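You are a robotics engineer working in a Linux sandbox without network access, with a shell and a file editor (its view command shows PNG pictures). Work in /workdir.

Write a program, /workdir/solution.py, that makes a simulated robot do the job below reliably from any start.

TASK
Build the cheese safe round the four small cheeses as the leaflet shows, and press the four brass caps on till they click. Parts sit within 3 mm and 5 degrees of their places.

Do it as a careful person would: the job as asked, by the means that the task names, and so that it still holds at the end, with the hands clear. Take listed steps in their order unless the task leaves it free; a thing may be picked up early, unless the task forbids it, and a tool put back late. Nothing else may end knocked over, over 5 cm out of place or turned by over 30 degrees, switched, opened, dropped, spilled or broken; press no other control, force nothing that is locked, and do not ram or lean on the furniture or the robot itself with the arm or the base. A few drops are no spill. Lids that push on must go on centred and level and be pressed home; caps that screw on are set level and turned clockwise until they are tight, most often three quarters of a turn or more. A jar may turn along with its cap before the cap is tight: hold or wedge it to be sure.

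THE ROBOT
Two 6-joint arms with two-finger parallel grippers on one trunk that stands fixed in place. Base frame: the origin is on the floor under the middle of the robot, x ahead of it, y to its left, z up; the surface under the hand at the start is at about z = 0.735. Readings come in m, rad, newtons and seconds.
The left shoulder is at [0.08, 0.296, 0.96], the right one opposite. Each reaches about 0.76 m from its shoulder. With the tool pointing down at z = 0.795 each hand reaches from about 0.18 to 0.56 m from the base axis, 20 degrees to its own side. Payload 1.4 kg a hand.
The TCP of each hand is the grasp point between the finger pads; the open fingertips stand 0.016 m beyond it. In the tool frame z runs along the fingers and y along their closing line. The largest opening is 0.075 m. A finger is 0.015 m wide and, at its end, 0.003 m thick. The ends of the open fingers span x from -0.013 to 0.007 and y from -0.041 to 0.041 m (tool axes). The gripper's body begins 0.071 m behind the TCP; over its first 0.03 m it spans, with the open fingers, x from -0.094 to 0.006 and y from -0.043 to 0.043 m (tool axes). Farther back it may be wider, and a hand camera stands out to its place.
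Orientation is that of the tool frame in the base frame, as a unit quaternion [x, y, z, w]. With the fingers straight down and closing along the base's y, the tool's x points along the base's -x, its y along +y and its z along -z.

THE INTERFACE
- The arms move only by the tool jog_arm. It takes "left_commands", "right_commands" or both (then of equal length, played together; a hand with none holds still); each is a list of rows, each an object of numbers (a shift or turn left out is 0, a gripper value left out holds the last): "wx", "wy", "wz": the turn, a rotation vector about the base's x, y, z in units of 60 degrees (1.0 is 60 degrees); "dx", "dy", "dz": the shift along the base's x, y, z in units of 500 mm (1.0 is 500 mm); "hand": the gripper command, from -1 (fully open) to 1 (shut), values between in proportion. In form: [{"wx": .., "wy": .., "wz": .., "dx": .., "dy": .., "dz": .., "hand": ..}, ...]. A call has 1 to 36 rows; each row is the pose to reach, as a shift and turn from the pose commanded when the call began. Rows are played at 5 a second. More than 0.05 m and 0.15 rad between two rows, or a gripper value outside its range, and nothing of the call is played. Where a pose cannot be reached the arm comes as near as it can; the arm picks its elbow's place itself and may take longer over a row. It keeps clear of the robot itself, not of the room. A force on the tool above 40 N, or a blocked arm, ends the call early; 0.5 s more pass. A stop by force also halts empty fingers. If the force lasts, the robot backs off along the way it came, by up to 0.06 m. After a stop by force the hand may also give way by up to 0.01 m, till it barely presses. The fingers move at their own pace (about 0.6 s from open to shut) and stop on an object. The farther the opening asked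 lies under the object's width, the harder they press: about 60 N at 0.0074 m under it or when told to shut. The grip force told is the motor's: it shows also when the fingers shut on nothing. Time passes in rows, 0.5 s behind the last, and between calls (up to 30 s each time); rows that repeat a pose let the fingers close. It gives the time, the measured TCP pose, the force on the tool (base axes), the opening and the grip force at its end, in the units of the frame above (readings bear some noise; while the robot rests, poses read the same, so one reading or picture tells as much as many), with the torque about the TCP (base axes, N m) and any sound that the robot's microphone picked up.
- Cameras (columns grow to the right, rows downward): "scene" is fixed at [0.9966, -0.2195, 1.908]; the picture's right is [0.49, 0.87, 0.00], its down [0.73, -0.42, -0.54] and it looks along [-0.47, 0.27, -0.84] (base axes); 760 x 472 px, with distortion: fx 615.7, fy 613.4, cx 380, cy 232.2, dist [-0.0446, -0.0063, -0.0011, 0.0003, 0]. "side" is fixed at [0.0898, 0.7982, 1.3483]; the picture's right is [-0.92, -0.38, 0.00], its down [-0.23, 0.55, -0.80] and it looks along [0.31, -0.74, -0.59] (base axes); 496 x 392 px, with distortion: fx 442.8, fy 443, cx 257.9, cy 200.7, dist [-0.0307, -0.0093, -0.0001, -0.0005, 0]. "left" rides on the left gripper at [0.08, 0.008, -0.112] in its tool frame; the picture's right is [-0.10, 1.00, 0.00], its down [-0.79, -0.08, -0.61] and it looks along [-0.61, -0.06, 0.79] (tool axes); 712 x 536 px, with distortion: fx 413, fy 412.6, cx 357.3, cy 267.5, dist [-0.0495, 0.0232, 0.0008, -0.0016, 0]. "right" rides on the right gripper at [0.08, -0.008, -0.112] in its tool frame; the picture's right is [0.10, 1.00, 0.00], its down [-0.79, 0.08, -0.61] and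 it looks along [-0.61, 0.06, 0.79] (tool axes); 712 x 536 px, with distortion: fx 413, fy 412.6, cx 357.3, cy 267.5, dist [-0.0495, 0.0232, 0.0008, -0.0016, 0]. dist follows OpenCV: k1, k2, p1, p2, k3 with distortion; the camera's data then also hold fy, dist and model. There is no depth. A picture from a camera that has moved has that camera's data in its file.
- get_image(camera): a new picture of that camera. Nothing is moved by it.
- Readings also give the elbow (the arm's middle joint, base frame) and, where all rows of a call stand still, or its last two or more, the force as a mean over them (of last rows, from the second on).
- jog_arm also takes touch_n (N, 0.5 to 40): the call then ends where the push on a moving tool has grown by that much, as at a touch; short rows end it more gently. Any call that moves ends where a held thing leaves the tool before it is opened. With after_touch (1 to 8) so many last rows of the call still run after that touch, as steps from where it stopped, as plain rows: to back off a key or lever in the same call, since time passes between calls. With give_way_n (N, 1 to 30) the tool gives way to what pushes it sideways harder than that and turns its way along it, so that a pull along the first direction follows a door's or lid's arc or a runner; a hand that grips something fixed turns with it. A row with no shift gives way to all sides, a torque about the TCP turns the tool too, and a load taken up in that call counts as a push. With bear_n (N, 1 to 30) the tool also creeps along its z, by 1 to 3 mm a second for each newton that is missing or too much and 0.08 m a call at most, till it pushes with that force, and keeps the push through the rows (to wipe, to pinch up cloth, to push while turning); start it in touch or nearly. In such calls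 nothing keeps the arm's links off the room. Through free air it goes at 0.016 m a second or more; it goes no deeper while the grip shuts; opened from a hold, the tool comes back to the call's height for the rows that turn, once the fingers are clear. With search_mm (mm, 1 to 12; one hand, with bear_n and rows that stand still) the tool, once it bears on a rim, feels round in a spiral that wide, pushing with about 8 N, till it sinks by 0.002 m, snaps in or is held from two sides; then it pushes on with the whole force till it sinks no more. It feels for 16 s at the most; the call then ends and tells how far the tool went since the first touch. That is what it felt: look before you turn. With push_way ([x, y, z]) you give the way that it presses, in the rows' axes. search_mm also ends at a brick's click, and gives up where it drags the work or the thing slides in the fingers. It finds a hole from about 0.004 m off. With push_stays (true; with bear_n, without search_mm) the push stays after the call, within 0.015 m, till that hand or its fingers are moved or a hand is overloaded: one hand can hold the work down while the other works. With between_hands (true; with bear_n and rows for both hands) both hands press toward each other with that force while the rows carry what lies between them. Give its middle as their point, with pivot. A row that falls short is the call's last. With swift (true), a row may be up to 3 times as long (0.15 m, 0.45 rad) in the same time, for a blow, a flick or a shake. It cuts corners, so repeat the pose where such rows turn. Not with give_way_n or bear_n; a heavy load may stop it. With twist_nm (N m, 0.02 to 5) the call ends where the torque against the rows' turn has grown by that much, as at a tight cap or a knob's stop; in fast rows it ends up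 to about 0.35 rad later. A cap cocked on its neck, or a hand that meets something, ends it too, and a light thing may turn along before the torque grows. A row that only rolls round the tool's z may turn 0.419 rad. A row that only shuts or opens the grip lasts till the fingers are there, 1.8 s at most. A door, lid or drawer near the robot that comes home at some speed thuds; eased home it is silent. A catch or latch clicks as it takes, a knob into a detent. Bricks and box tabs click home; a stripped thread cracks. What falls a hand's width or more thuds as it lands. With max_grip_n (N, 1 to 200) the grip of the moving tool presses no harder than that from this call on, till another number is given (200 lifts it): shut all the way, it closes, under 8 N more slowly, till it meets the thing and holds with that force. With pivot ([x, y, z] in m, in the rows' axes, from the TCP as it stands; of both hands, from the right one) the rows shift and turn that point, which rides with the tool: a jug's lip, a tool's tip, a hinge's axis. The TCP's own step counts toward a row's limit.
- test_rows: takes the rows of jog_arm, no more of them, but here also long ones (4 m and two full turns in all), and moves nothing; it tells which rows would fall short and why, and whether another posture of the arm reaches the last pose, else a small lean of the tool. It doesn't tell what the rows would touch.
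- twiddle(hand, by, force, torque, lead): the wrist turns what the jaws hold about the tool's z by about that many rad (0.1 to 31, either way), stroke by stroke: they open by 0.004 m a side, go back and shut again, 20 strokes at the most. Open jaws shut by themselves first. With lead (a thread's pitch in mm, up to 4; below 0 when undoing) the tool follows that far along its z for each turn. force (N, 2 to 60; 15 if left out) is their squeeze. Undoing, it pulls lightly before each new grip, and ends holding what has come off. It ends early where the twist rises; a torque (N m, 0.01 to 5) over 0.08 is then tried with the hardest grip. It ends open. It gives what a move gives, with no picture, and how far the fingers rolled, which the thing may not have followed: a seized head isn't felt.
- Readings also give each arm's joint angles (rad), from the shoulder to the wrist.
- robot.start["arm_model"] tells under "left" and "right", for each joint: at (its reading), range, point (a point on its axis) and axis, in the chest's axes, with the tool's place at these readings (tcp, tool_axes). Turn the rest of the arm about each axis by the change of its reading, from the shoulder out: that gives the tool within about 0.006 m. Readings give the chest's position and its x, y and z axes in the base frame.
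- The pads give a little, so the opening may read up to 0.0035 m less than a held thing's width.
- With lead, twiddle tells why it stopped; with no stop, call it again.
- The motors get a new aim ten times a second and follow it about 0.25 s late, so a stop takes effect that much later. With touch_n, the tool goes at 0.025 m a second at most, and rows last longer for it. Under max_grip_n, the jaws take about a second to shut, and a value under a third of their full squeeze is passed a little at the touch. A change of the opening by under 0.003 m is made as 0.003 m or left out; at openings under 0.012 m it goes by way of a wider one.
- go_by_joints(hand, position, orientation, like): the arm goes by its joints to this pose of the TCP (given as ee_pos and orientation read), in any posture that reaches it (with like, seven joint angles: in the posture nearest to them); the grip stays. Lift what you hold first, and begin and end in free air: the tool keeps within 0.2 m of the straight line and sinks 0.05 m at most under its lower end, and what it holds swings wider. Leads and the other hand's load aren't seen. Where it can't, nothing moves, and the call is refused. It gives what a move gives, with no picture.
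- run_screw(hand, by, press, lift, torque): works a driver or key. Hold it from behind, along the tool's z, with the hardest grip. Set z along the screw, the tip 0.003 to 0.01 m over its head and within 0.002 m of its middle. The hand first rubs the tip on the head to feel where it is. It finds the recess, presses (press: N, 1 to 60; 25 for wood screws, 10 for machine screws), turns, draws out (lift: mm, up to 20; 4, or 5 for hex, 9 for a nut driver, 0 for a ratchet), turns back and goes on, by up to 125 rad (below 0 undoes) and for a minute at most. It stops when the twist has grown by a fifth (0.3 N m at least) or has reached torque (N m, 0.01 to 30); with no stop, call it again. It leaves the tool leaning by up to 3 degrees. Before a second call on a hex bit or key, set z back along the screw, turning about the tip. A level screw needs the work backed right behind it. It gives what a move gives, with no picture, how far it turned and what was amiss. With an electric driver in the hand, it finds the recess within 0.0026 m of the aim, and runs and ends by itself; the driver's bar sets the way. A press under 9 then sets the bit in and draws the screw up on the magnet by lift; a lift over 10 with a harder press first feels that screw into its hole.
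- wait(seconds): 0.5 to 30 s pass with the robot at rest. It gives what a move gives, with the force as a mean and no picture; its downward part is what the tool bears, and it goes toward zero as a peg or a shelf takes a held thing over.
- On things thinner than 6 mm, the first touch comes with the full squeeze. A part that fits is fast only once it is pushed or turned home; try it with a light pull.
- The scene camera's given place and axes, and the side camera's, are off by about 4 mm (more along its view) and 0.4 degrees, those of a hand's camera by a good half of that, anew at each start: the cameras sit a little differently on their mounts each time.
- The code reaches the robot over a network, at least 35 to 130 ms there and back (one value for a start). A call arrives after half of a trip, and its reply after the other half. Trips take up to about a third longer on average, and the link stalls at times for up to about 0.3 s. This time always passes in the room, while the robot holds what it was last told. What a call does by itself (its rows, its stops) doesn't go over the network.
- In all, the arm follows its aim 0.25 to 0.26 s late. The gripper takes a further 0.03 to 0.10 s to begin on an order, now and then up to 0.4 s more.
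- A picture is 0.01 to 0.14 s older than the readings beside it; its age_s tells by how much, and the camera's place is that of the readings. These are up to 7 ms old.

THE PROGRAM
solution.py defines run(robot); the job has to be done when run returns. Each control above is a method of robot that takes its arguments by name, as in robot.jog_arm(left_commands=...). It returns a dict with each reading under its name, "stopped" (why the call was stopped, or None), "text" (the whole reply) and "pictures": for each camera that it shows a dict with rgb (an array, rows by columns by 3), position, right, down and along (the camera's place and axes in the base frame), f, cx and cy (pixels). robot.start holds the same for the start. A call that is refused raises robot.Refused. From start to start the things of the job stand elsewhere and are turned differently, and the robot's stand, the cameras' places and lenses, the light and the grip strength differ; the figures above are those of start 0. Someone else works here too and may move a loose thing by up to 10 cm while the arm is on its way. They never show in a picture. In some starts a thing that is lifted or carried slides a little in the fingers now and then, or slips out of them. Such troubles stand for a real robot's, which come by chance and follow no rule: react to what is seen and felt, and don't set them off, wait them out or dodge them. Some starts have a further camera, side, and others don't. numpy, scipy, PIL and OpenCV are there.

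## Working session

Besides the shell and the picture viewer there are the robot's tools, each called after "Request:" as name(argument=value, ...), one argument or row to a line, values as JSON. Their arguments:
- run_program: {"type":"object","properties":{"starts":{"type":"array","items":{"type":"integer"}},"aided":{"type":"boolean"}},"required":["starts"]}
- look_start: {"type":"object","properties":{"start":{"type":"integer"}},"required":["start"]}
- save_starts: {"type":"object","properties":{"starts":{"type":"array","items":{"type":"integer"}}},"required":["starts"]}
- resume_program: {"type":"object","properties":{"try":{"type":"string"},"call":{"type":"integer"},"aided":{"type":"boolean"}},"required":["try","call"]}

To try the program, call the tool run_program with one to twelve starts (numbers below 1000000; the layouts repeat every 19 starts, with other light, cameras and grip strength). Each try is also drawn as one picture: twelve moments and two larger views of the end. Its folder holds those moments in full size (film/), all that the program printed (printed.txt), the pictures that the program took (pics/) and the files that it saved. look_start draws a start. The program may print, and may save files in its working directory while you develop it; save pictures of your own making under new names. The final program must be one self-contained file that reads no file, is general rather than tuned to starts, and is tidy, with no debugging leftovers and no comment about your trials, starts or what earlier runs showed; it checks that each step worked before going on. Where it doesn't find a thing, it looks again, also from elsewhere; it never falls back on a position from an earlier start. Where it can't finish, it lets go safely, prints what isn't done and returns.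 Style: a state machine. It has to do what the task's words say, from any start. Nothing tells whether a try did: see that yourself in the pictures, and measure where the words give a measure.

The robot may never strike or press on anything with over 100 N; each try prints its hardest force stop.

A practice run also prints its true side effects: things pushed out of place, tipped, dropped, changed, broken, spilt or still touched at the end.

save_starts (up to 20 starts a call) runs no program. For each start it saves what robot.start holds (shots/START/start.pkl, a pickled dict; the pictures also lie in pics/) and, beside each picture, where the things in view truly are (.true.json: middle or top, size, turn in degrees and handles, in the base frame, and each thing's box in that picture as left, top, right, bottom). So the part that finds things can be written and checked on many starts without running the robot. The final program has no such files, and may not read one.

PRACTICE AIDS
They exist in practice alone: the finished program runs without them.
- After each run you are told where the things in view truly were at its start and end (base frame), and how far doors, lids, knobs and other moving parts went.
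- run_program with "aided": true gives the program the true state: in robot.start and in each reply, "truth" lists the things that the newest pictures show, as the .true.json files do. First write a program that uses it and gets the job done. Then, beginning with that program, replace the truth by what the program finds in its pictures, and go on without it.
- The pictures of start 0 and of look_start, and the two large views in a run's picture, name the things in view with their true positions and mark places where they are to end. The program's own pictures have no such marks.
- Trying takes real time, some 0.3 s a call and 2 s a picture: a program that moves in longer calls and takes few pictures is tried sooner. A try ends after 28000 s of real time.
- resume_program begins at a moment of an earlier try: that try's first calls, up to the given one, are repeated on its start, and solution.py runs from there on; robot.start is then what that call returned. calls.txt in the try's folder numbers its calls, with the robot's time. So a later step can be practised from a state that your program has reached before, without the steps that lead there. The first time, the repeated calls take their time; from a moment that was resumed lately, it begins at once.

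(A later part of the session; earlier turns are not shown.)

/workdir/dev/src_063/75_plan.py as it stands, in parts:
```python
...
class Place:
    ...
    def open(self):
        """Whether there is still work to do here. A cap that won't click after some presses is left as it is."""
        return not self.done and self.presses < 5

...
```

```bash
cd /workdir && sed -n 330,760p src/80_build.py
```

```text
    def push(self, T, point, force):
        return self.arm.pushing(self.arm.joints_for(T)[0], apply(T, point), force)

    def tuck(self):
        """A square foot into a square hole: tilted, one corner dips in, slides into the hole's corner, and the rest follows."""
        arm, thing, seat = self.arm, self.thing, self.seat()
        half, tilt, dip = {"post": (6, 10 * DEG, -0.001), "rack": (55.5, 7 * DEG, -0.007)}[thing.kind]

        def at(corner, height, back, tilt):
            low, way = np.r_[corner * half * MM, 0], unit(np.r_[corner, 0])
            T = pose(rot(np.cross(UP, way) * tilt), low - way * back + UP * (self.move.place.entry + height))
            return seat @ T @ pose(None, -low) @ inv(thing.local)

        costs = awkwardness(arm, np.array([at(c, 0, 0, tilt) for c in CORNERS]), self.how.width, [thing], -1)
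        corner = CORNERS[np.argmin(costs + self.cell.rng.uniform(0, 0.3 + self.retries, 4))]
        tip, way = apply(thing.local, np.r_[corner * half * MM, 0]), seat[:3, :3] @ unit(np.r_[corner, 0])
        arm.line(at(corner, 0.006, 0.0045, tilt))
        arm.settle(at(corner, 0.006, 0.0045, tilt), tip, 1.2 * MM, 3, 0.7)
        arm.steer(self.push(at(corner, dip, 0.0045, tilt), tip, -3 * UP), step=0.004)
        arm.jiggle(self.push(at(corner, dip, 0, tilt), tip, 3 * way - 3.5 * UP), 0.5)
        note("slide", self.offset() * U, arm.force)
        arm.steer(self.push(at(corner, min(dip, -0.003), 0, 0), tip, 1.5 * way - 5 * UP), step=0.006)
        note("right", self.offset() * U, arm.force)
        return self.press_home

    def dip(self, aim, point, within, depth):
        """Lines a point of the load up just above where it lies at the pose aim (given from the seat), and lets it sink."""
        arm, thing = self.arm, self.thing
        for _ in range(5):
            tip = apply(thing.local, point)
            start = arm.nodded(arm.joints_for(self.seat() @ aim @ inv(thing.local))[0], tip, -0.005)
            arm.settle(arm.frames(start)[-1], tip, 0.6 * within, 4, 0.7)
            self.sight_load(*self.eyes)
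            tip, height = apply(thing.local, point), self.height(point) - apply(aim, point)[2]
            miss = apply(inv(self.seat()) @ arm.frames(arm.nodded(arm.q, tip, height))[-1], tip) - apply(aim, point)
            note("miss", miss / MM, round(height / MM, 1))
            if height > 0.017:
                raise Trouble("the " + thing.kind + " is caught on something")
            if np.linalg.norm(miss[:2]) < within:
                break
        arm.steer(arm.nodded(arm.joints_for_reported(arm.aim), tip, height + depth), step=0.003)
        note("nod", (apply(inv(self.seat()) @ thing.T, point) - apply(aim, point)) / MM, arm.force)

    def lower(self):
        within = {"cheese": 1.8, "roof": 1.5}.get(self.thing.kind, 1.3) * MM
        self.dip(shift(0, 0, self.move.place.entry), np.zeros(3), within, 0.007)
        return self.press_home

    def slot_in(self):
        """A panel goes in tilted: first one tongue, then the other, each a little clear of its groove's floor."""
        arm, thing, entry = self.arm, self.thing, self.move.place.entry

        def aim(low, end):
            return pose(ry(low * PITCH), end * (TONGUE - (0.0017, 0, 0)) + UP * entry) @ pose(None, -end * TONGUE)

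        tools = np.array([self.seat() @ aim(low, low) @ inv(thing.local) for low in (1, -1)])
        costs = awkwardness(arm, tools, self.how.width, [thing], -1)
        low = (1, -1)[np.argmin(costs + self.cell.rng.uniform(0, 0.3 + self.retries, 2))]
        arm.steer(arm.above(self.tool_at(entry), 0.014), step=0.008)
        for end in (low, -low):
            self.dip(aim(low, end), end * TONGUE, 1.1 * MM, 0.009)
            if self.height(end * TONGUE) > entry - 0.004:
                deeper = moved(self.seat() @ aim(low, end), -0.006 * UP) @ inv(thing.local)
                arm.jiggle(self.push(deeper, apply(thing.local, end * TONGUE), -UP), 0.7)
                note("jiggle", self.height(end * TONGUE) / MM, arm.force)
            if self.height(end * TONGUE) > entry - 0.003:
                raise Trouble("the panel rests on a post")
        arm.jiggle(arm.joints_for(self.tool_at(entry - 0.02))[0], 0.4)
        note("level", self.offset() * U, arm.force)
        arm.line(self.tool_at(self.move.short + 0.004), 0.008)
        return self.press_home

    def press_home(self):
        arm, thing, short = self.arm, self.thing, self.move.short
        force = {"cheese": 1.5, "cap": 2, "panel": 4}.get(thing.kind, 7) * (short == 0)
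        arm.jiggle(self.push(self.tool_at(short), thing.local[:3, 3], -force * UP), 0.6)
        note("press", self.offset() * U, arm.force)
        arm.steer(arm.joints_for(self.tool_at(max(short, self.height())))[0], step=0.008)
        thing.loosen(thing.play(1))
        self.sight_load(*self.eyes)
        if self.height() > self.move.place.slack or np.linalg.norm(self.offset()[:2]) > 0.007:
            raise Trouble("the " + thing.kind + " did not go down")
        return self.release

    def release(self):
        self.resume = self.inspect
        self.let_go(self.how.ajar)
        self.arm.withdraw(0.04)
        return self.inspect

    def inspect(self):
        """Looks, from new sides if need be, whether the part sits in its place."""
        cell, thing, place, carrier = self.cell, self.thing, self.move.place, self.move.place.carrier.thing
        high = (self.move.short + place.proud) / 2
        thing.reset(inv(carrier.T) @ moved(self.seat(), UP * high), spread(np.array([1.5, 1.5, 1.5 + high / MM]), 2), carrier)
        seen = self.sight_load(*self.eyes).get(thing)
        for arm in (self.arm, self.arm.other):
            if not (seen and place.suits(self.offset())) and cell.watch(arm, thing, carrier, thing.middle, True):
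                seen = self.sight_load(arm.side).get(thing) or seen
        if not seen and not self.clicked():
            cell.misplace(thing)
            return self.survey
        if place.suits(self.offset()) or self.clicked():
            place.fill(thing, self.seat())
            self.retries, self.rounds, cell.dropped = 0 if thing.home else self.retries, 1, []
            return self.choose
        self.resume = self.choose
        raise Trouble("the " + thing.kind + " sits askew")

    def clinch(self):
        """Takes a cap anew from above, and presses harder and harder until it clicks. If that fails twice, it is set anew."""
        cell, place = self.cell, next(place for place in self.steps[-1] if place.thing and place.open)
        self.thing, self.how = thing, how = place.thing, HANDLING["cap"]
        if not self.clicked():
            place.presses += 1
            upright = 4 * lean(how.grips @ pose(DOWN)) ** 2 + cell.rng.uniform(0, min(1, place.presses - 1), len(how.grips))
            costs = {arm: cost_to_take(arm, thing, how, thing.T) + upright for arm in cell.arms.values()}
            self.arm = arm = min(costs, key=lambda arm: costs[arm].min())
            grip = how.grips[costs[arm].argmin()]
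            note("clinch", arm.side, costs[arm].min(), lean(grip @ pose(DOWN)) / DEG)
            self.approach(grip)
            cell.look(arm.side, thing)
            self.close_in(grip)
            q = arm.q
            for force in (10, 16, 22, 27, 32, 36):
                if not self.clicked():
                    arm.steer(arm.pushing(q, thing.T[:3, 3], -force * UP), step=0.012)
                    note("clinch", force, (arm.T - arm.frames(q)[-1])[:3, 3] / MM, arm.force)
            arm.steer(q, step=0.015)
            arm.grip(how.ajar)
            arm.withdraw(0.04)
        if not self.clicked():
            if place.presses == 2:
                place.empty()
                thing.loosen(thing.play(3))
            raise Trouble("the cap did not click")
        place.done, self.retries = True, 0
        return self.choose

    # -- mishaps and the end

    def recover(self):
        """The hand backs off. A load that it still holds is tried again; one that is gone is sought."""
        arm, thing = self.arm, self.thing
        for each in self.cell.arms.values():
            each.claims = []
            if not each.aim_known:
                each.set_aim()
        if arm is None:
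            return self.resume
        with contextlib.suppress(Trouble):
            if self.retries > 1 or arm.room(arm.q[None])[0] < min(0.01, arm.room(arm.q[None], ignore=[arm.other])[0]):
                arm.other.rest(False)
        over = arm.held and np.linalg.norm(self.offset()[:2]) < 0.03
        if arm.held and not self.holding():
            thing.hand_to(None)
            guided = over and isinstance(self.move.place, Place) and thing.kind != "cheese"     # a cheese may have toppled
            arm.held, self.resume = None, self.inspect if guided else self.survey
            if not guided:
                self.cell.misplace(thing)
        if over and arm.held and self.clicked():
            return self.release
        if arm.held:
            self.fumbles += 1
            thing.loosen(thing.play(2))
        elif arm.opening < self.how.ajar - 0.003:
            arm.grip(self.how.ajar)
        if over and arm.held and self.height() < self.move.place.entry + HOVER:
            arm.withdraw(self.move.place.entry + HOVER + 0.005 - self.height())
        elif not arm.held and arm.room(arm.q[None], ignore=[arm.other])[0] < 0.01:
            arm.withdraw(0.03)
        return self.resume

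    def unload(self):
        """Lowers a load for which no place was found as far as there is room below it, and lets go."""
        arm = self.arm
        with contextlib.suppress(Trouble):
            q, spare = arm.joints_for(moved(arm.T, -UP * np.arange(0, 0.4, 0.004)[:, None]))
            free = np.cumprod((arm.room(q) > -0.002) & (spare > 0))
            arm.steer(*q[:max(1, free.sum())], step=0.008)
        self.let_go(self.how.ajar)
        arm.withdraw(0.04)

    def finish(self):
        """Empties the hands, takes them away, and tells what is not done."""
        with contextlib.suppress(Trouble):
            if self.arm and self.arm.held:
                self.unload()
        for arm in self.cell.arms.values():
            with contextlib.suppress(Trouble):
                arm.rest()
        left = collections.Counter(place.kind for place in sum(self.steps or places(None), []) if not place.done)
        undone = ", ".join(f"{count} x {kind}" for kind, count in left.items())
        print("Not done: " + undone if undone else "The cheese safe is built.")


def run(robot):
    Builder(Cell(robot)).run()
```

```bash
cd /workdir && ls runs/064_start6843/pics | wc -l; ls runs/064_start6843/pics | grep png | awk 'NR%12==0' | tr '\n' ' '; ls runs/064_start6843/film; cat dev/ps.py
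```

```text
874
026_left.png 077_right.png 100_right.png 1043_right.png 1077_right.png 1108_left.png 118_left.png 151_left.png 182_left.png 214_left.png 247_right.png 281_left.png 316_left.png 354_left.png 385_left.png 422_right.png 457_right.png 491_right.png 523_right.png 547_right.png 575_left.png 609_left.png 636_right.png 662_left.png 687_right.png 711_right.png 739_right.png 766_right.png 789_right.png 812_right.png 836_right.png 868_left.png 893_left.png 918_right.png 946_left.png 977_left.png 00_0s.png
01_57s.png
02_138s.png
03_251s.png
04_393s.png
05_606s.png
06_930s.png
07_1064s.png
08_1222s.png
09_1384s.png
10_1806s.png
11_2059s.png
import sys,glob,cv2,numpy as np
# ps.py RUN cols n n n : raw pictures of a run
d=glob.glob('/workdir/runs/%s*'%sys.argv[1])[0]; c=int(sys.argv[2]); w=min(712,1780//c); tiles=[]
for n in sys.argv[3:]:
    f=glob.glob(d+'/pics/%03d_*.png'%int(n))[0]
    t=cv2.resize(cv2.imread(f)[:400],(w,w*400//712),interpolation=cv2.INTER_AREA); cv2.putText(t,f.split('/')[-1][:-4],(5,20),0,.6,(0,255,255),2); tiles.append(t)
while len(tiles)%c: tiles.append(tiles[0]*0)
cv2.imwrite('/workdir/v/a.png',np.vstack([np.hstack(tiles[i:i+c]) for i in range(0,len(tiles),c)]))
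```

View /workdir/runs/064_start6843/film.png

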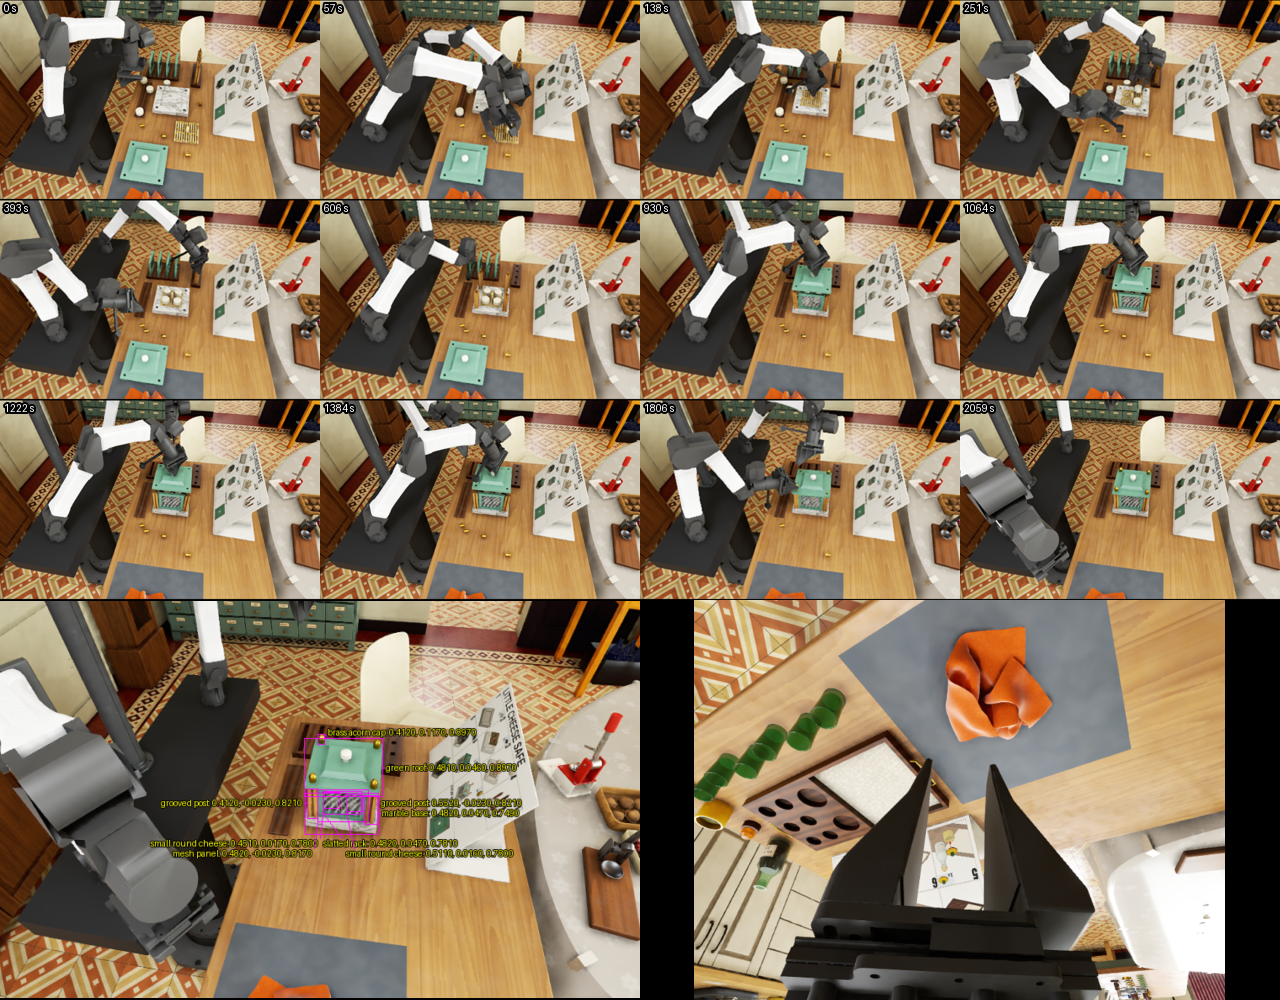

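```bash
cd /workdir && python3 - <<'E'
import re
L=[l.split() for l in open('runs/064_start6843/calls.txt')]
import glob
P={int(f.split('/')[-1].split('_')[0]):f.split('_')[-1][:-4] for f in glob.glob('runs/064_start6843/pics/*.png')}
print(len(L),max(P))
s=''
for l in L:
    if 800<float(l[1])<1560: s+='%s:%s:%s '%(l[0],l[1],{'get_image':'I','jog_arm':'j','go_by_joints':'G'}.get(l[3],l[3]))
print(s[:2500])
print(sorted((k,v[0]) for k,v in P.items() if 480<k<620))
E
```

```text
1079 1130
411:801.6:j 412:803.9:j 413:806.1:j 414:808.3:j 415:810.6:j 416:810.6:I 417:811.1:I 418:813.8:j 419:816.7:j 420:819.9:j 421:822.7:j 422:824.4:j 423:824.5:I 424:824.8:I 425:826.5:j 426:828.1:j 427:828.2:I 428:828.6:I 429:830.9:j 430:835.4:j 431:835.5:I 432:837.4:j 433:837.5:I 434:839.8:j 435:841.2:j 436:843.3:j 437:843.4:I 438:849.5:j 439:849.6:I 440:851.0:j 441:855.2:j 442:855.3:I 443:855.6:I 444:857.4:j 445:859.6:j 446:859.7:I 447:860.0:I 448:862.5:j 449:864.7:j 450:864.8:I 451:865.1:I 452:867.4:j 453:869.6:j 454:871.8:j 455:874.0:j 456:876.2:j 457:876.4:I 458:876.7:I 459:878.7:j 460:881.7:j 461:884.3:j 462:887.6:j 463:891.0:j 464:892.9:j 465:893.0:I 466:893.6:I 467:895.4:j 468:897.0:j 469:897.1:I 470:897.9:I 471:900.1:j 472:904.4:j 473:904.4:I 474:906.3:j 475:906.4:I 476:909.0:j 477:910.4:j 478:912.4:j 479:912.5:I 480:917.5:j 481:923.7:j 482:923.8:I 483:925.1:j 484:930.0:j 485:930.1:I 486:930.7:I 487:936.5:j 488:936.5:I 489:937.2:I 490:943.1:j 491:943.2:I 492:943.9:I 493:944.1:I 494:946.5:j 495:946.7:I 496:947.5:I 497:949.8:j 498:949.9:I 499:950.6:I 500:952.9:j 501:957.8:j 502:960.6:j 503:960.7:I 504:961.0:I 505:963.0:j 506:967.1:j 507:968.7:j 508:968.9:I 509:970.2:j 510:975.0:j 511:975.2:I 512:975.8:I 513:978.2:j 514:980.4:j 515:982.6:j 516:984.9:j 517:985.0:I 518:985.3:I 519:987.7:j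 520:989.9:j 521:990.0:I 522:990.3:I 523:992.7:j 524:992.8:I 525:993.1:I 526:995.2:j 527:1000.0:j 528:1002.9:j 529:1003.0:I 530:1003.8:I 531:1008.0:j 532:1009.8:j 533:1011.5:j 534:1011.6:I 535:1013.0:j 536:1018.0:j 537:1018.1:I 538:1018.6:I 539:1021.0:j 540:1023.2:j 541:1025.4:j 542:1027.7:j 543:1027.7:I 544:1028.1:I 545:1030.2:j 546:1035.0:j 547:1037.8:j 548:1038.0:I 549:1038.4:I 550:1042.5:j 551:1044.4:j 552:1046.1:j 553:1046.2:I 554:1047.6:j 555:1053.7:j 556:1053.8:I 557:1054.5:I 558:1063.3:j 559:1063.5:I 560:1064.2:I 561:1064.4:I 562:1066.8:j 563:1066.9:I 564:1067.5:I 565:1069.6:j 566:1074.7:j 567:1077.5:j 568:1077.6:I 569:1078.2:I 570:1083.9:j 571:1085.9:j 572:1093.0:j 573:1093.2:I 574:1095.1:j 575:1097.3:j 576:1098.5:j 577:1100.3:j 578:1100.4:I 579:1102.5:j 580:1107.6:j 581:1107.7:I 582:1109.5:j 583:1109.6:I 584:1111.9:j 585:1113.4:j 586:1115.4:j 587:1115.5:I 588:1122.1:j 589:1122.2:I 590:1123.5:j 591:1131.0:j 592:1131.1:I 593:1131.8:I 594:1138.0:j 595:1138.1:I 596:1138.8:I 597:1143.3:j 598:1143.4:I 599:1144.2:I 600:1144.3:I 601:1146.7:j 602:1149.0:j 603:1149.1:I 604:1149.7:I 605:1151.8:j 606:1156.5:j 607:1159.2:j 608:1159.3:I 609:1159.8:I 610:1164.2:j 611:1166.2:j 612
[(482, 'l'), (486, 'l'), (488, 'l'), (491, 'r'), (492, 'l'), (495, 'r'), (496, 'l'), (499, 'r'), (500, 'l'), (506, 'r'), (507, 'l'), (515, 'r'), (516, 'l'), (519, 'r'), (520, 'l'), (523, 'r'), (525, 'r'), (529, 'r'), (532, 'r'), (536, 'l'), (537, 'r'), (539, 'l'), (540, 'r'), (542, 'l'), (543, 'r'), (544, 's'), (546, 'l'), (547, 'r'), (549, 'l'), (550, 'r'), (554, 'l'), (555, 'r'), (559, 'r'), (562, 'l'), (563, 'r'), (568, 'l'), (569, 'r'), (572, 'l'), (573, 'r'), (575, 'l'), (576, 'r'), (581, 'l'), (582, 'r'), (586, 'r'), (589, 'l'), (590, 'r'), (595, 'l'), (596, 'r'), (600, 'l'), (601, 'r'), (605,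 'r'), (609, 'l'), (610, 'r'), (612, 'l'), (613, 'r'), (614, 's'), (616, 'l'), (617, 'r')]
```

```bash
cd /workdir && python3 dev/ps.py 064_start6843 4 536 537 542 543 549 550 554 555 568 569 581 582 589 590 609 610 && cp v/a.png v/roof6843.png
```

```text
(no output)
```

View /workdir/v/roof6843.png

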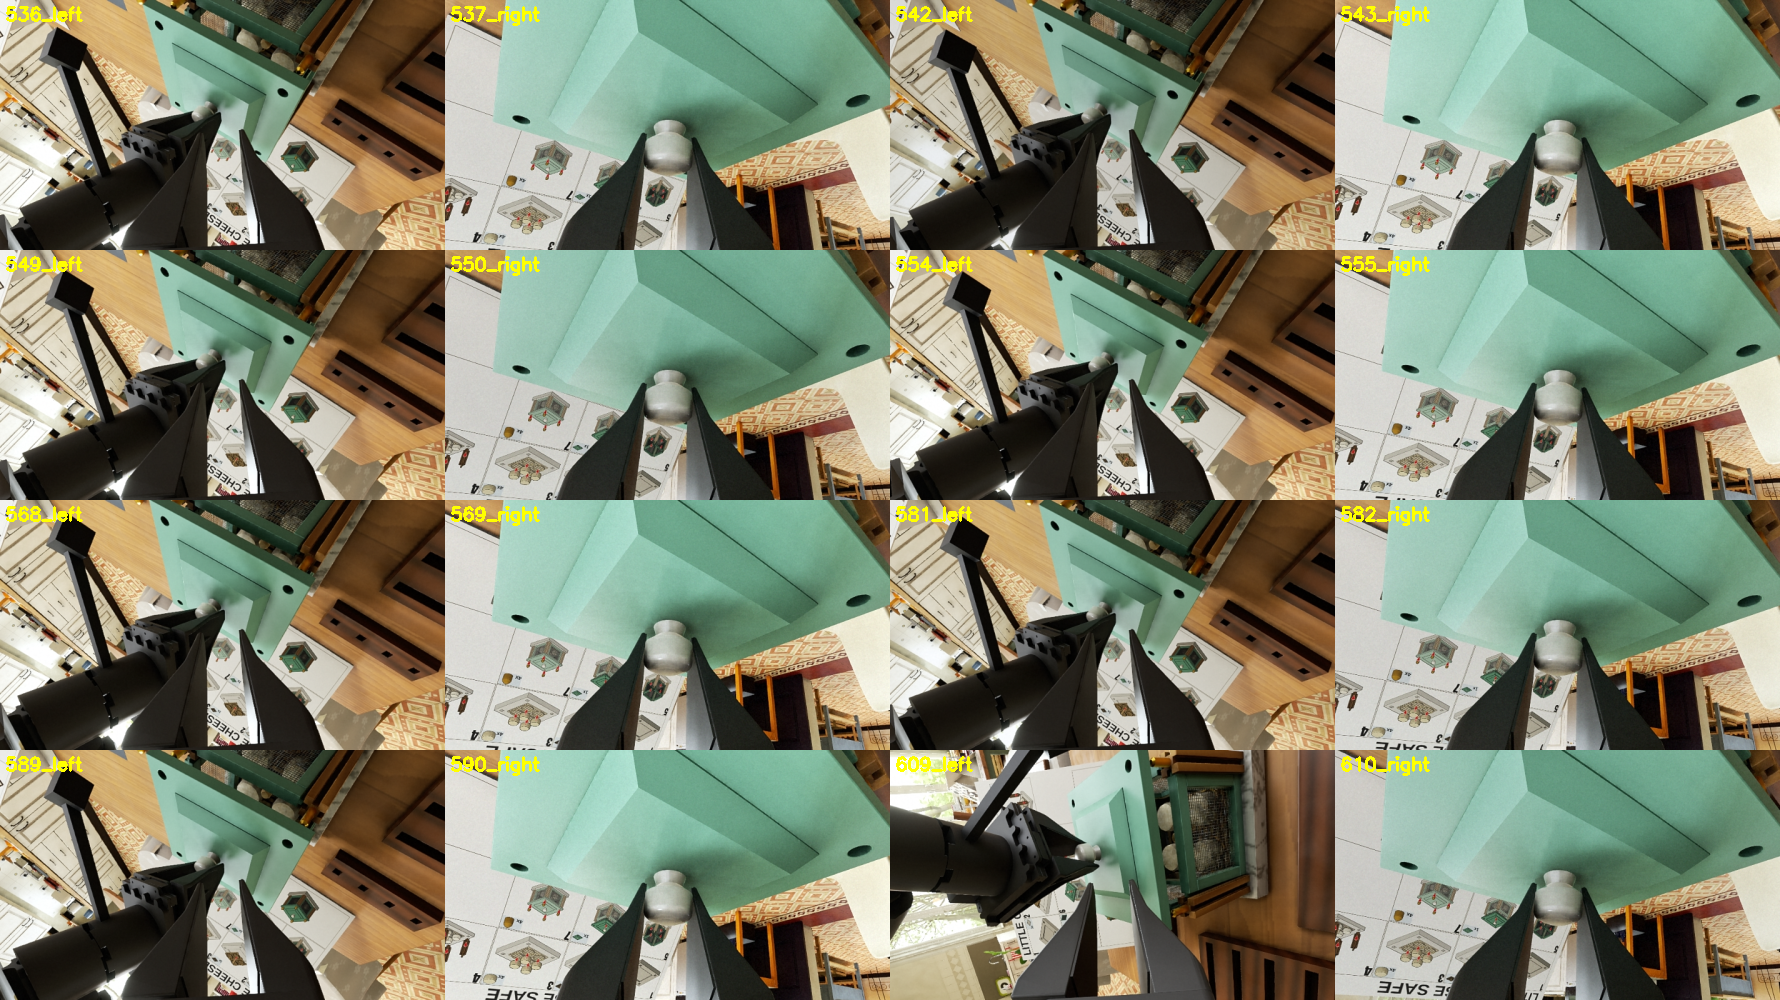

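```bash
cd /workdir && python3 - <<'E'
import cv2,numpy as np,glob
d='runs/064_start6843/pics/'
T=[]
for n in (581,589,609):
    f=glob.glob(d+'%03d_*.png'%n)[0]; im=cv2.imread(f)
    t=cv2.resize(im[0:300,220:620],(800,600),interpolation=cv2.INTER_CUBIC); cv2.putText(t,f.split('/')[-1],(5,20),0,.7,(0,255,255),2); T.append(t)
im=cv2.imread(d+'544_scene.png') if glob.glob(d+'544_scene.png') else cv2.imread(glob.glob(d+'544_*.png')[0])
h,w=im.shape[:2]; T.append(cv2.resize(im[100:280,300:540],(800,600),interpolation=cv2.INTER_CUBIC))
cv2.imwrite('v/roofb.png',np.vstack([np.hstack(T[:2]),np.hstack(T[2:])]))
E
cat dev/assemble.py; ls dev | head -100
```

```text
import glob,re,sys,ast
s='\n'.join(open(f).read().strip('\n')+'\n\n' for f in sorted(glob.glob('/workdir/src/*.py')))
s='\n'.join(l for l in s.split('\n') if not l.strip().startswith(('note(','note_fit(')))
s=re.sub(r'\n{4,}','\n\n\n',s).rstrip('\n')+'\n'
ast.parse(s)
open(sys.argv[1] if len(sys.argv)>1 else '/workdir/solution.py','w').write(s)
L=s.split('\n'); print(len(L),'lines; longest',sorted(map(len,L))[-5:], 'over 128:',sum(len(l)>128 for l in L), 'over 140:',sum(len(l)>140 for l in L))
names=re.findall(r'[A-Za-z_]\w*',s)
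import collections; C=collections.Counter(names)
t=ast.parse(s); defs=set()
for n in ast.walk(t):
    if isinstance(n,(ast.FunctionDef,ast.ClassDef)): defs.add(n.name)
    if isinstance(n,ast.Name) and isinstance(n.ctx,ast.Store): defs.add(n.id)
    if isinstance(n,ast.Attribute) and isinstance(n.ctx,ast.Store): defs.add(n.attr)
print('once:',[d for d in defs if C[d]==1])
__pycache__
armfit.py
assemble.py
base.py
basefits.pkl
batch.py
calib.py
calib_016.pkl
capfeat.py
capfit.py
caps.py
cells
chain.py
chl.py
chs.py
clock27.txt
det.py
droptest.py
ed.py
edges.py
ends.py
err.py
fake.py
fall.py
fallv.py
feas.py
feas.sh
final_051.py
final_063.py
finger.pkl
fingerfit.py
fit0.py
flip.py
four.py
geom.py
kin_check.py
lg.sh
lib0.py
load.py
mid.py
ortho.py
partfit.py
pics.py
plot.py
ps.py
rescue.py
rig.py
sheet.py
show.py
sm.sh
src_051
src_063
t.py
t2.py
t3.py
t4.py
t5.py
t_astray.py
t_flip.py
t_flip2.py
t_flip3.py
t_flip4.py
t_flip5.py
t_flip6.py
t_pool.py
t_rep.py
t_rep2.py
t_rep3.py
t_ring.py
t_seq.py
t_smooth.py
t_str.py
t_str2.py
tab.py
tmpmodels.py
tp.py
tr.py
truth.py
why.py
x_aim.py
x_drop.py
x_drop2.py
zoom.py
```

View /workdir/v/roofb.png

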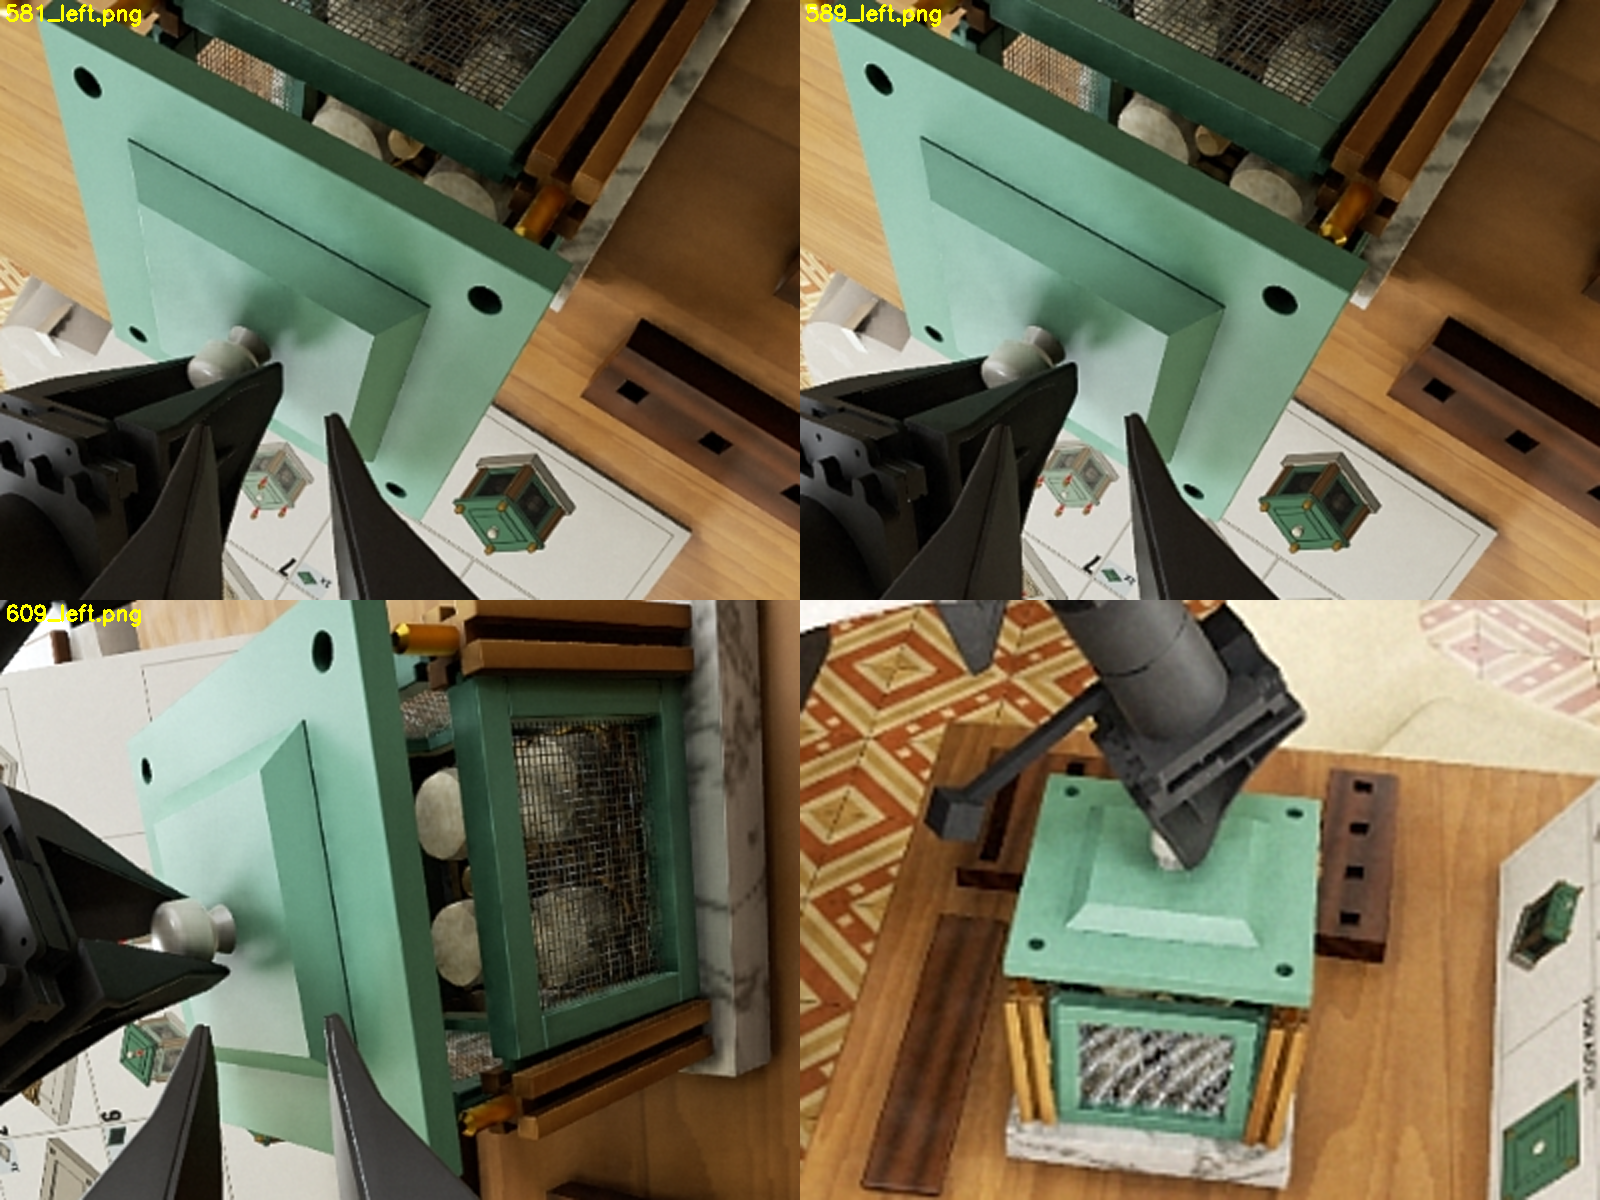

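```bash
cd /workdir && for f in dev/*.sh; do echo "== $f"; cat $f; done; echo; sed -n 1,200p dev/truth.py; ls -lt dev/*.py | head -20
```

```text
== dev/feas.sh
export OMP_NUM_THREADS=1; cd /workdir; python3 dev/feas.py 0 1 2 3 4 5 6 7 8 9 > /tmp/a.txt 2>&1 & python3 dev/feas.py 10 11 12 13 14 15 16 17 18 > /tmp/b.txt 2>&1; wait; cat /tmp/a.txt /tmp/b.txt
== dev/lg.sh
#!/bin/bash
# lg.sh [run] : short log of a run
d=/workdir/runs/$1; [ -d $d ] || d=$(ls -d /workdir/runs/${1}* | tail -1); echo $d
python3 - "$d" "${2:-0}" "${3:-99999}" <<'PY'
import sys,re
for l in open(sys.argv[1]+'/log.txt'):
    m=re.match(r'\[(\d+)\]',l)
    if m and not int(sys.argv[2])<=int(m[1])<=int(sys.argv[3]): continue
    if ' look ' in l: l=re.sub(r' n\d+ s0?([\d.]+) x(\d+) d\S+ r\S+',lambda m:' '+m[1]+('x'+m[2] if int(m[2])>9 else ''),l).replace(' | ',' ')
    print(re.sub(r'  +',' ',l.rstrip())[:170])
PY
tail -4 $d/printed.txt
== dev/sm.sh
for r in "$@"; do echo $r; grep -E "hunt|move |TROUBLE|grasp miss|in hand|reconsider [A-Z]" runs/$r*/log.txt | cut -c1-150 | head -${N:-24}; done

def things_of(s):
    out=[]
    for f in sorted(glob.glob(f'/workdir/shots/{s}/pics/*.true.json')):
        for t in json.load(open(f))['things']:
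            if not any(t['name']==u['name'] and t['centre']==u['centre'] for u in out): out.append(t)
    return out
def true_pose(t):
    k=[k for k in ('base','roof','panel','rack','post','cheese','cap') if k in t['name']]
    if not k: return None,None
    k=k[0]; h=t['size'][2]/2
    R=rz(np.radians(t['yaw']))@ry(np.radians(t['tilt']) if (t['tilt']>60 or k=='cap') else 0)
    return k,pose(R,t['centre'])@shift(0,0,-h)
def layout(s):
    D={k:[] for k in SHAPES}
    for t in things_of(s):
        k,T=true_pose(t)
        if k: D[k].append(T)
    return D
-rw-r--r-- 1 agent agent   1444 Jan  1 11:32 dev/four.py
-rw-r--r-- 1 agent agent 143158 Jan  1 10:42 dev/final_063.py
-rw-r--r-- 1 agent agent    705 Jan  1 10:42 dev/t_ring.py
-rw-r--r-- 1 agent agent   1275 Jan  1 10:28 dev/x_drop2.py
-rw-r--r-- 1 agent agent   1126 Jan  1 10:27 dev/t_seq.py
-rw-r--r-- 1 agent agent   3086 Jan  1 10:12 dev/t_rep3.py
-rw-r--r-- 1 agent agent   1809 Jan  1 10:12 dev/t_pool.py
-rw-r--r-- 1 agent agent   1296 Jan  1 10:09 dev/x_drop.py
-rw-r--r-- 1 agent agent   1650 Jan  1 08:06 dev/t_astray.py
-rw-r--r-- 1 agent agent   1066 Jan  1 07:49 dev/t_str2.py
-rw-r--r-- 1 agent agent   1498 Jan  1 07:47 dev/t_str.py
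-rw-r--r-- 1 agent agent   1436 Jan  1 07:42 dev/x_aim.py
-rw-r--r-- 1 agent agent   2540 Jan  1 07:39 dev/t_rep.py
-rw-r--r-- 1 agent agent   2592 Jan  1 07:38 dev/t_rep2.py
-rw-r--r-- 1 agent agent   1621 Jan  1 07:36 dev/t_smooth.py
-rw-r--r-- 1 agent agent 138096 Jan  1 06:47 dev/final_051.py
-rw-r--r-- 1 agent agent    556 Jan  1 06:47 dev/ps.py
-rw-r--r-- 1 agent agent    888 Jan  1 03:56 dev/ends.py
-rw-r--r-- 1 agent agent   1281 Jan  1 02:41 dev/t_flip6.py
-rw-r--r-- 1 agent agent   1579 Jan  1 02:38 dev/t_flip5.py
```

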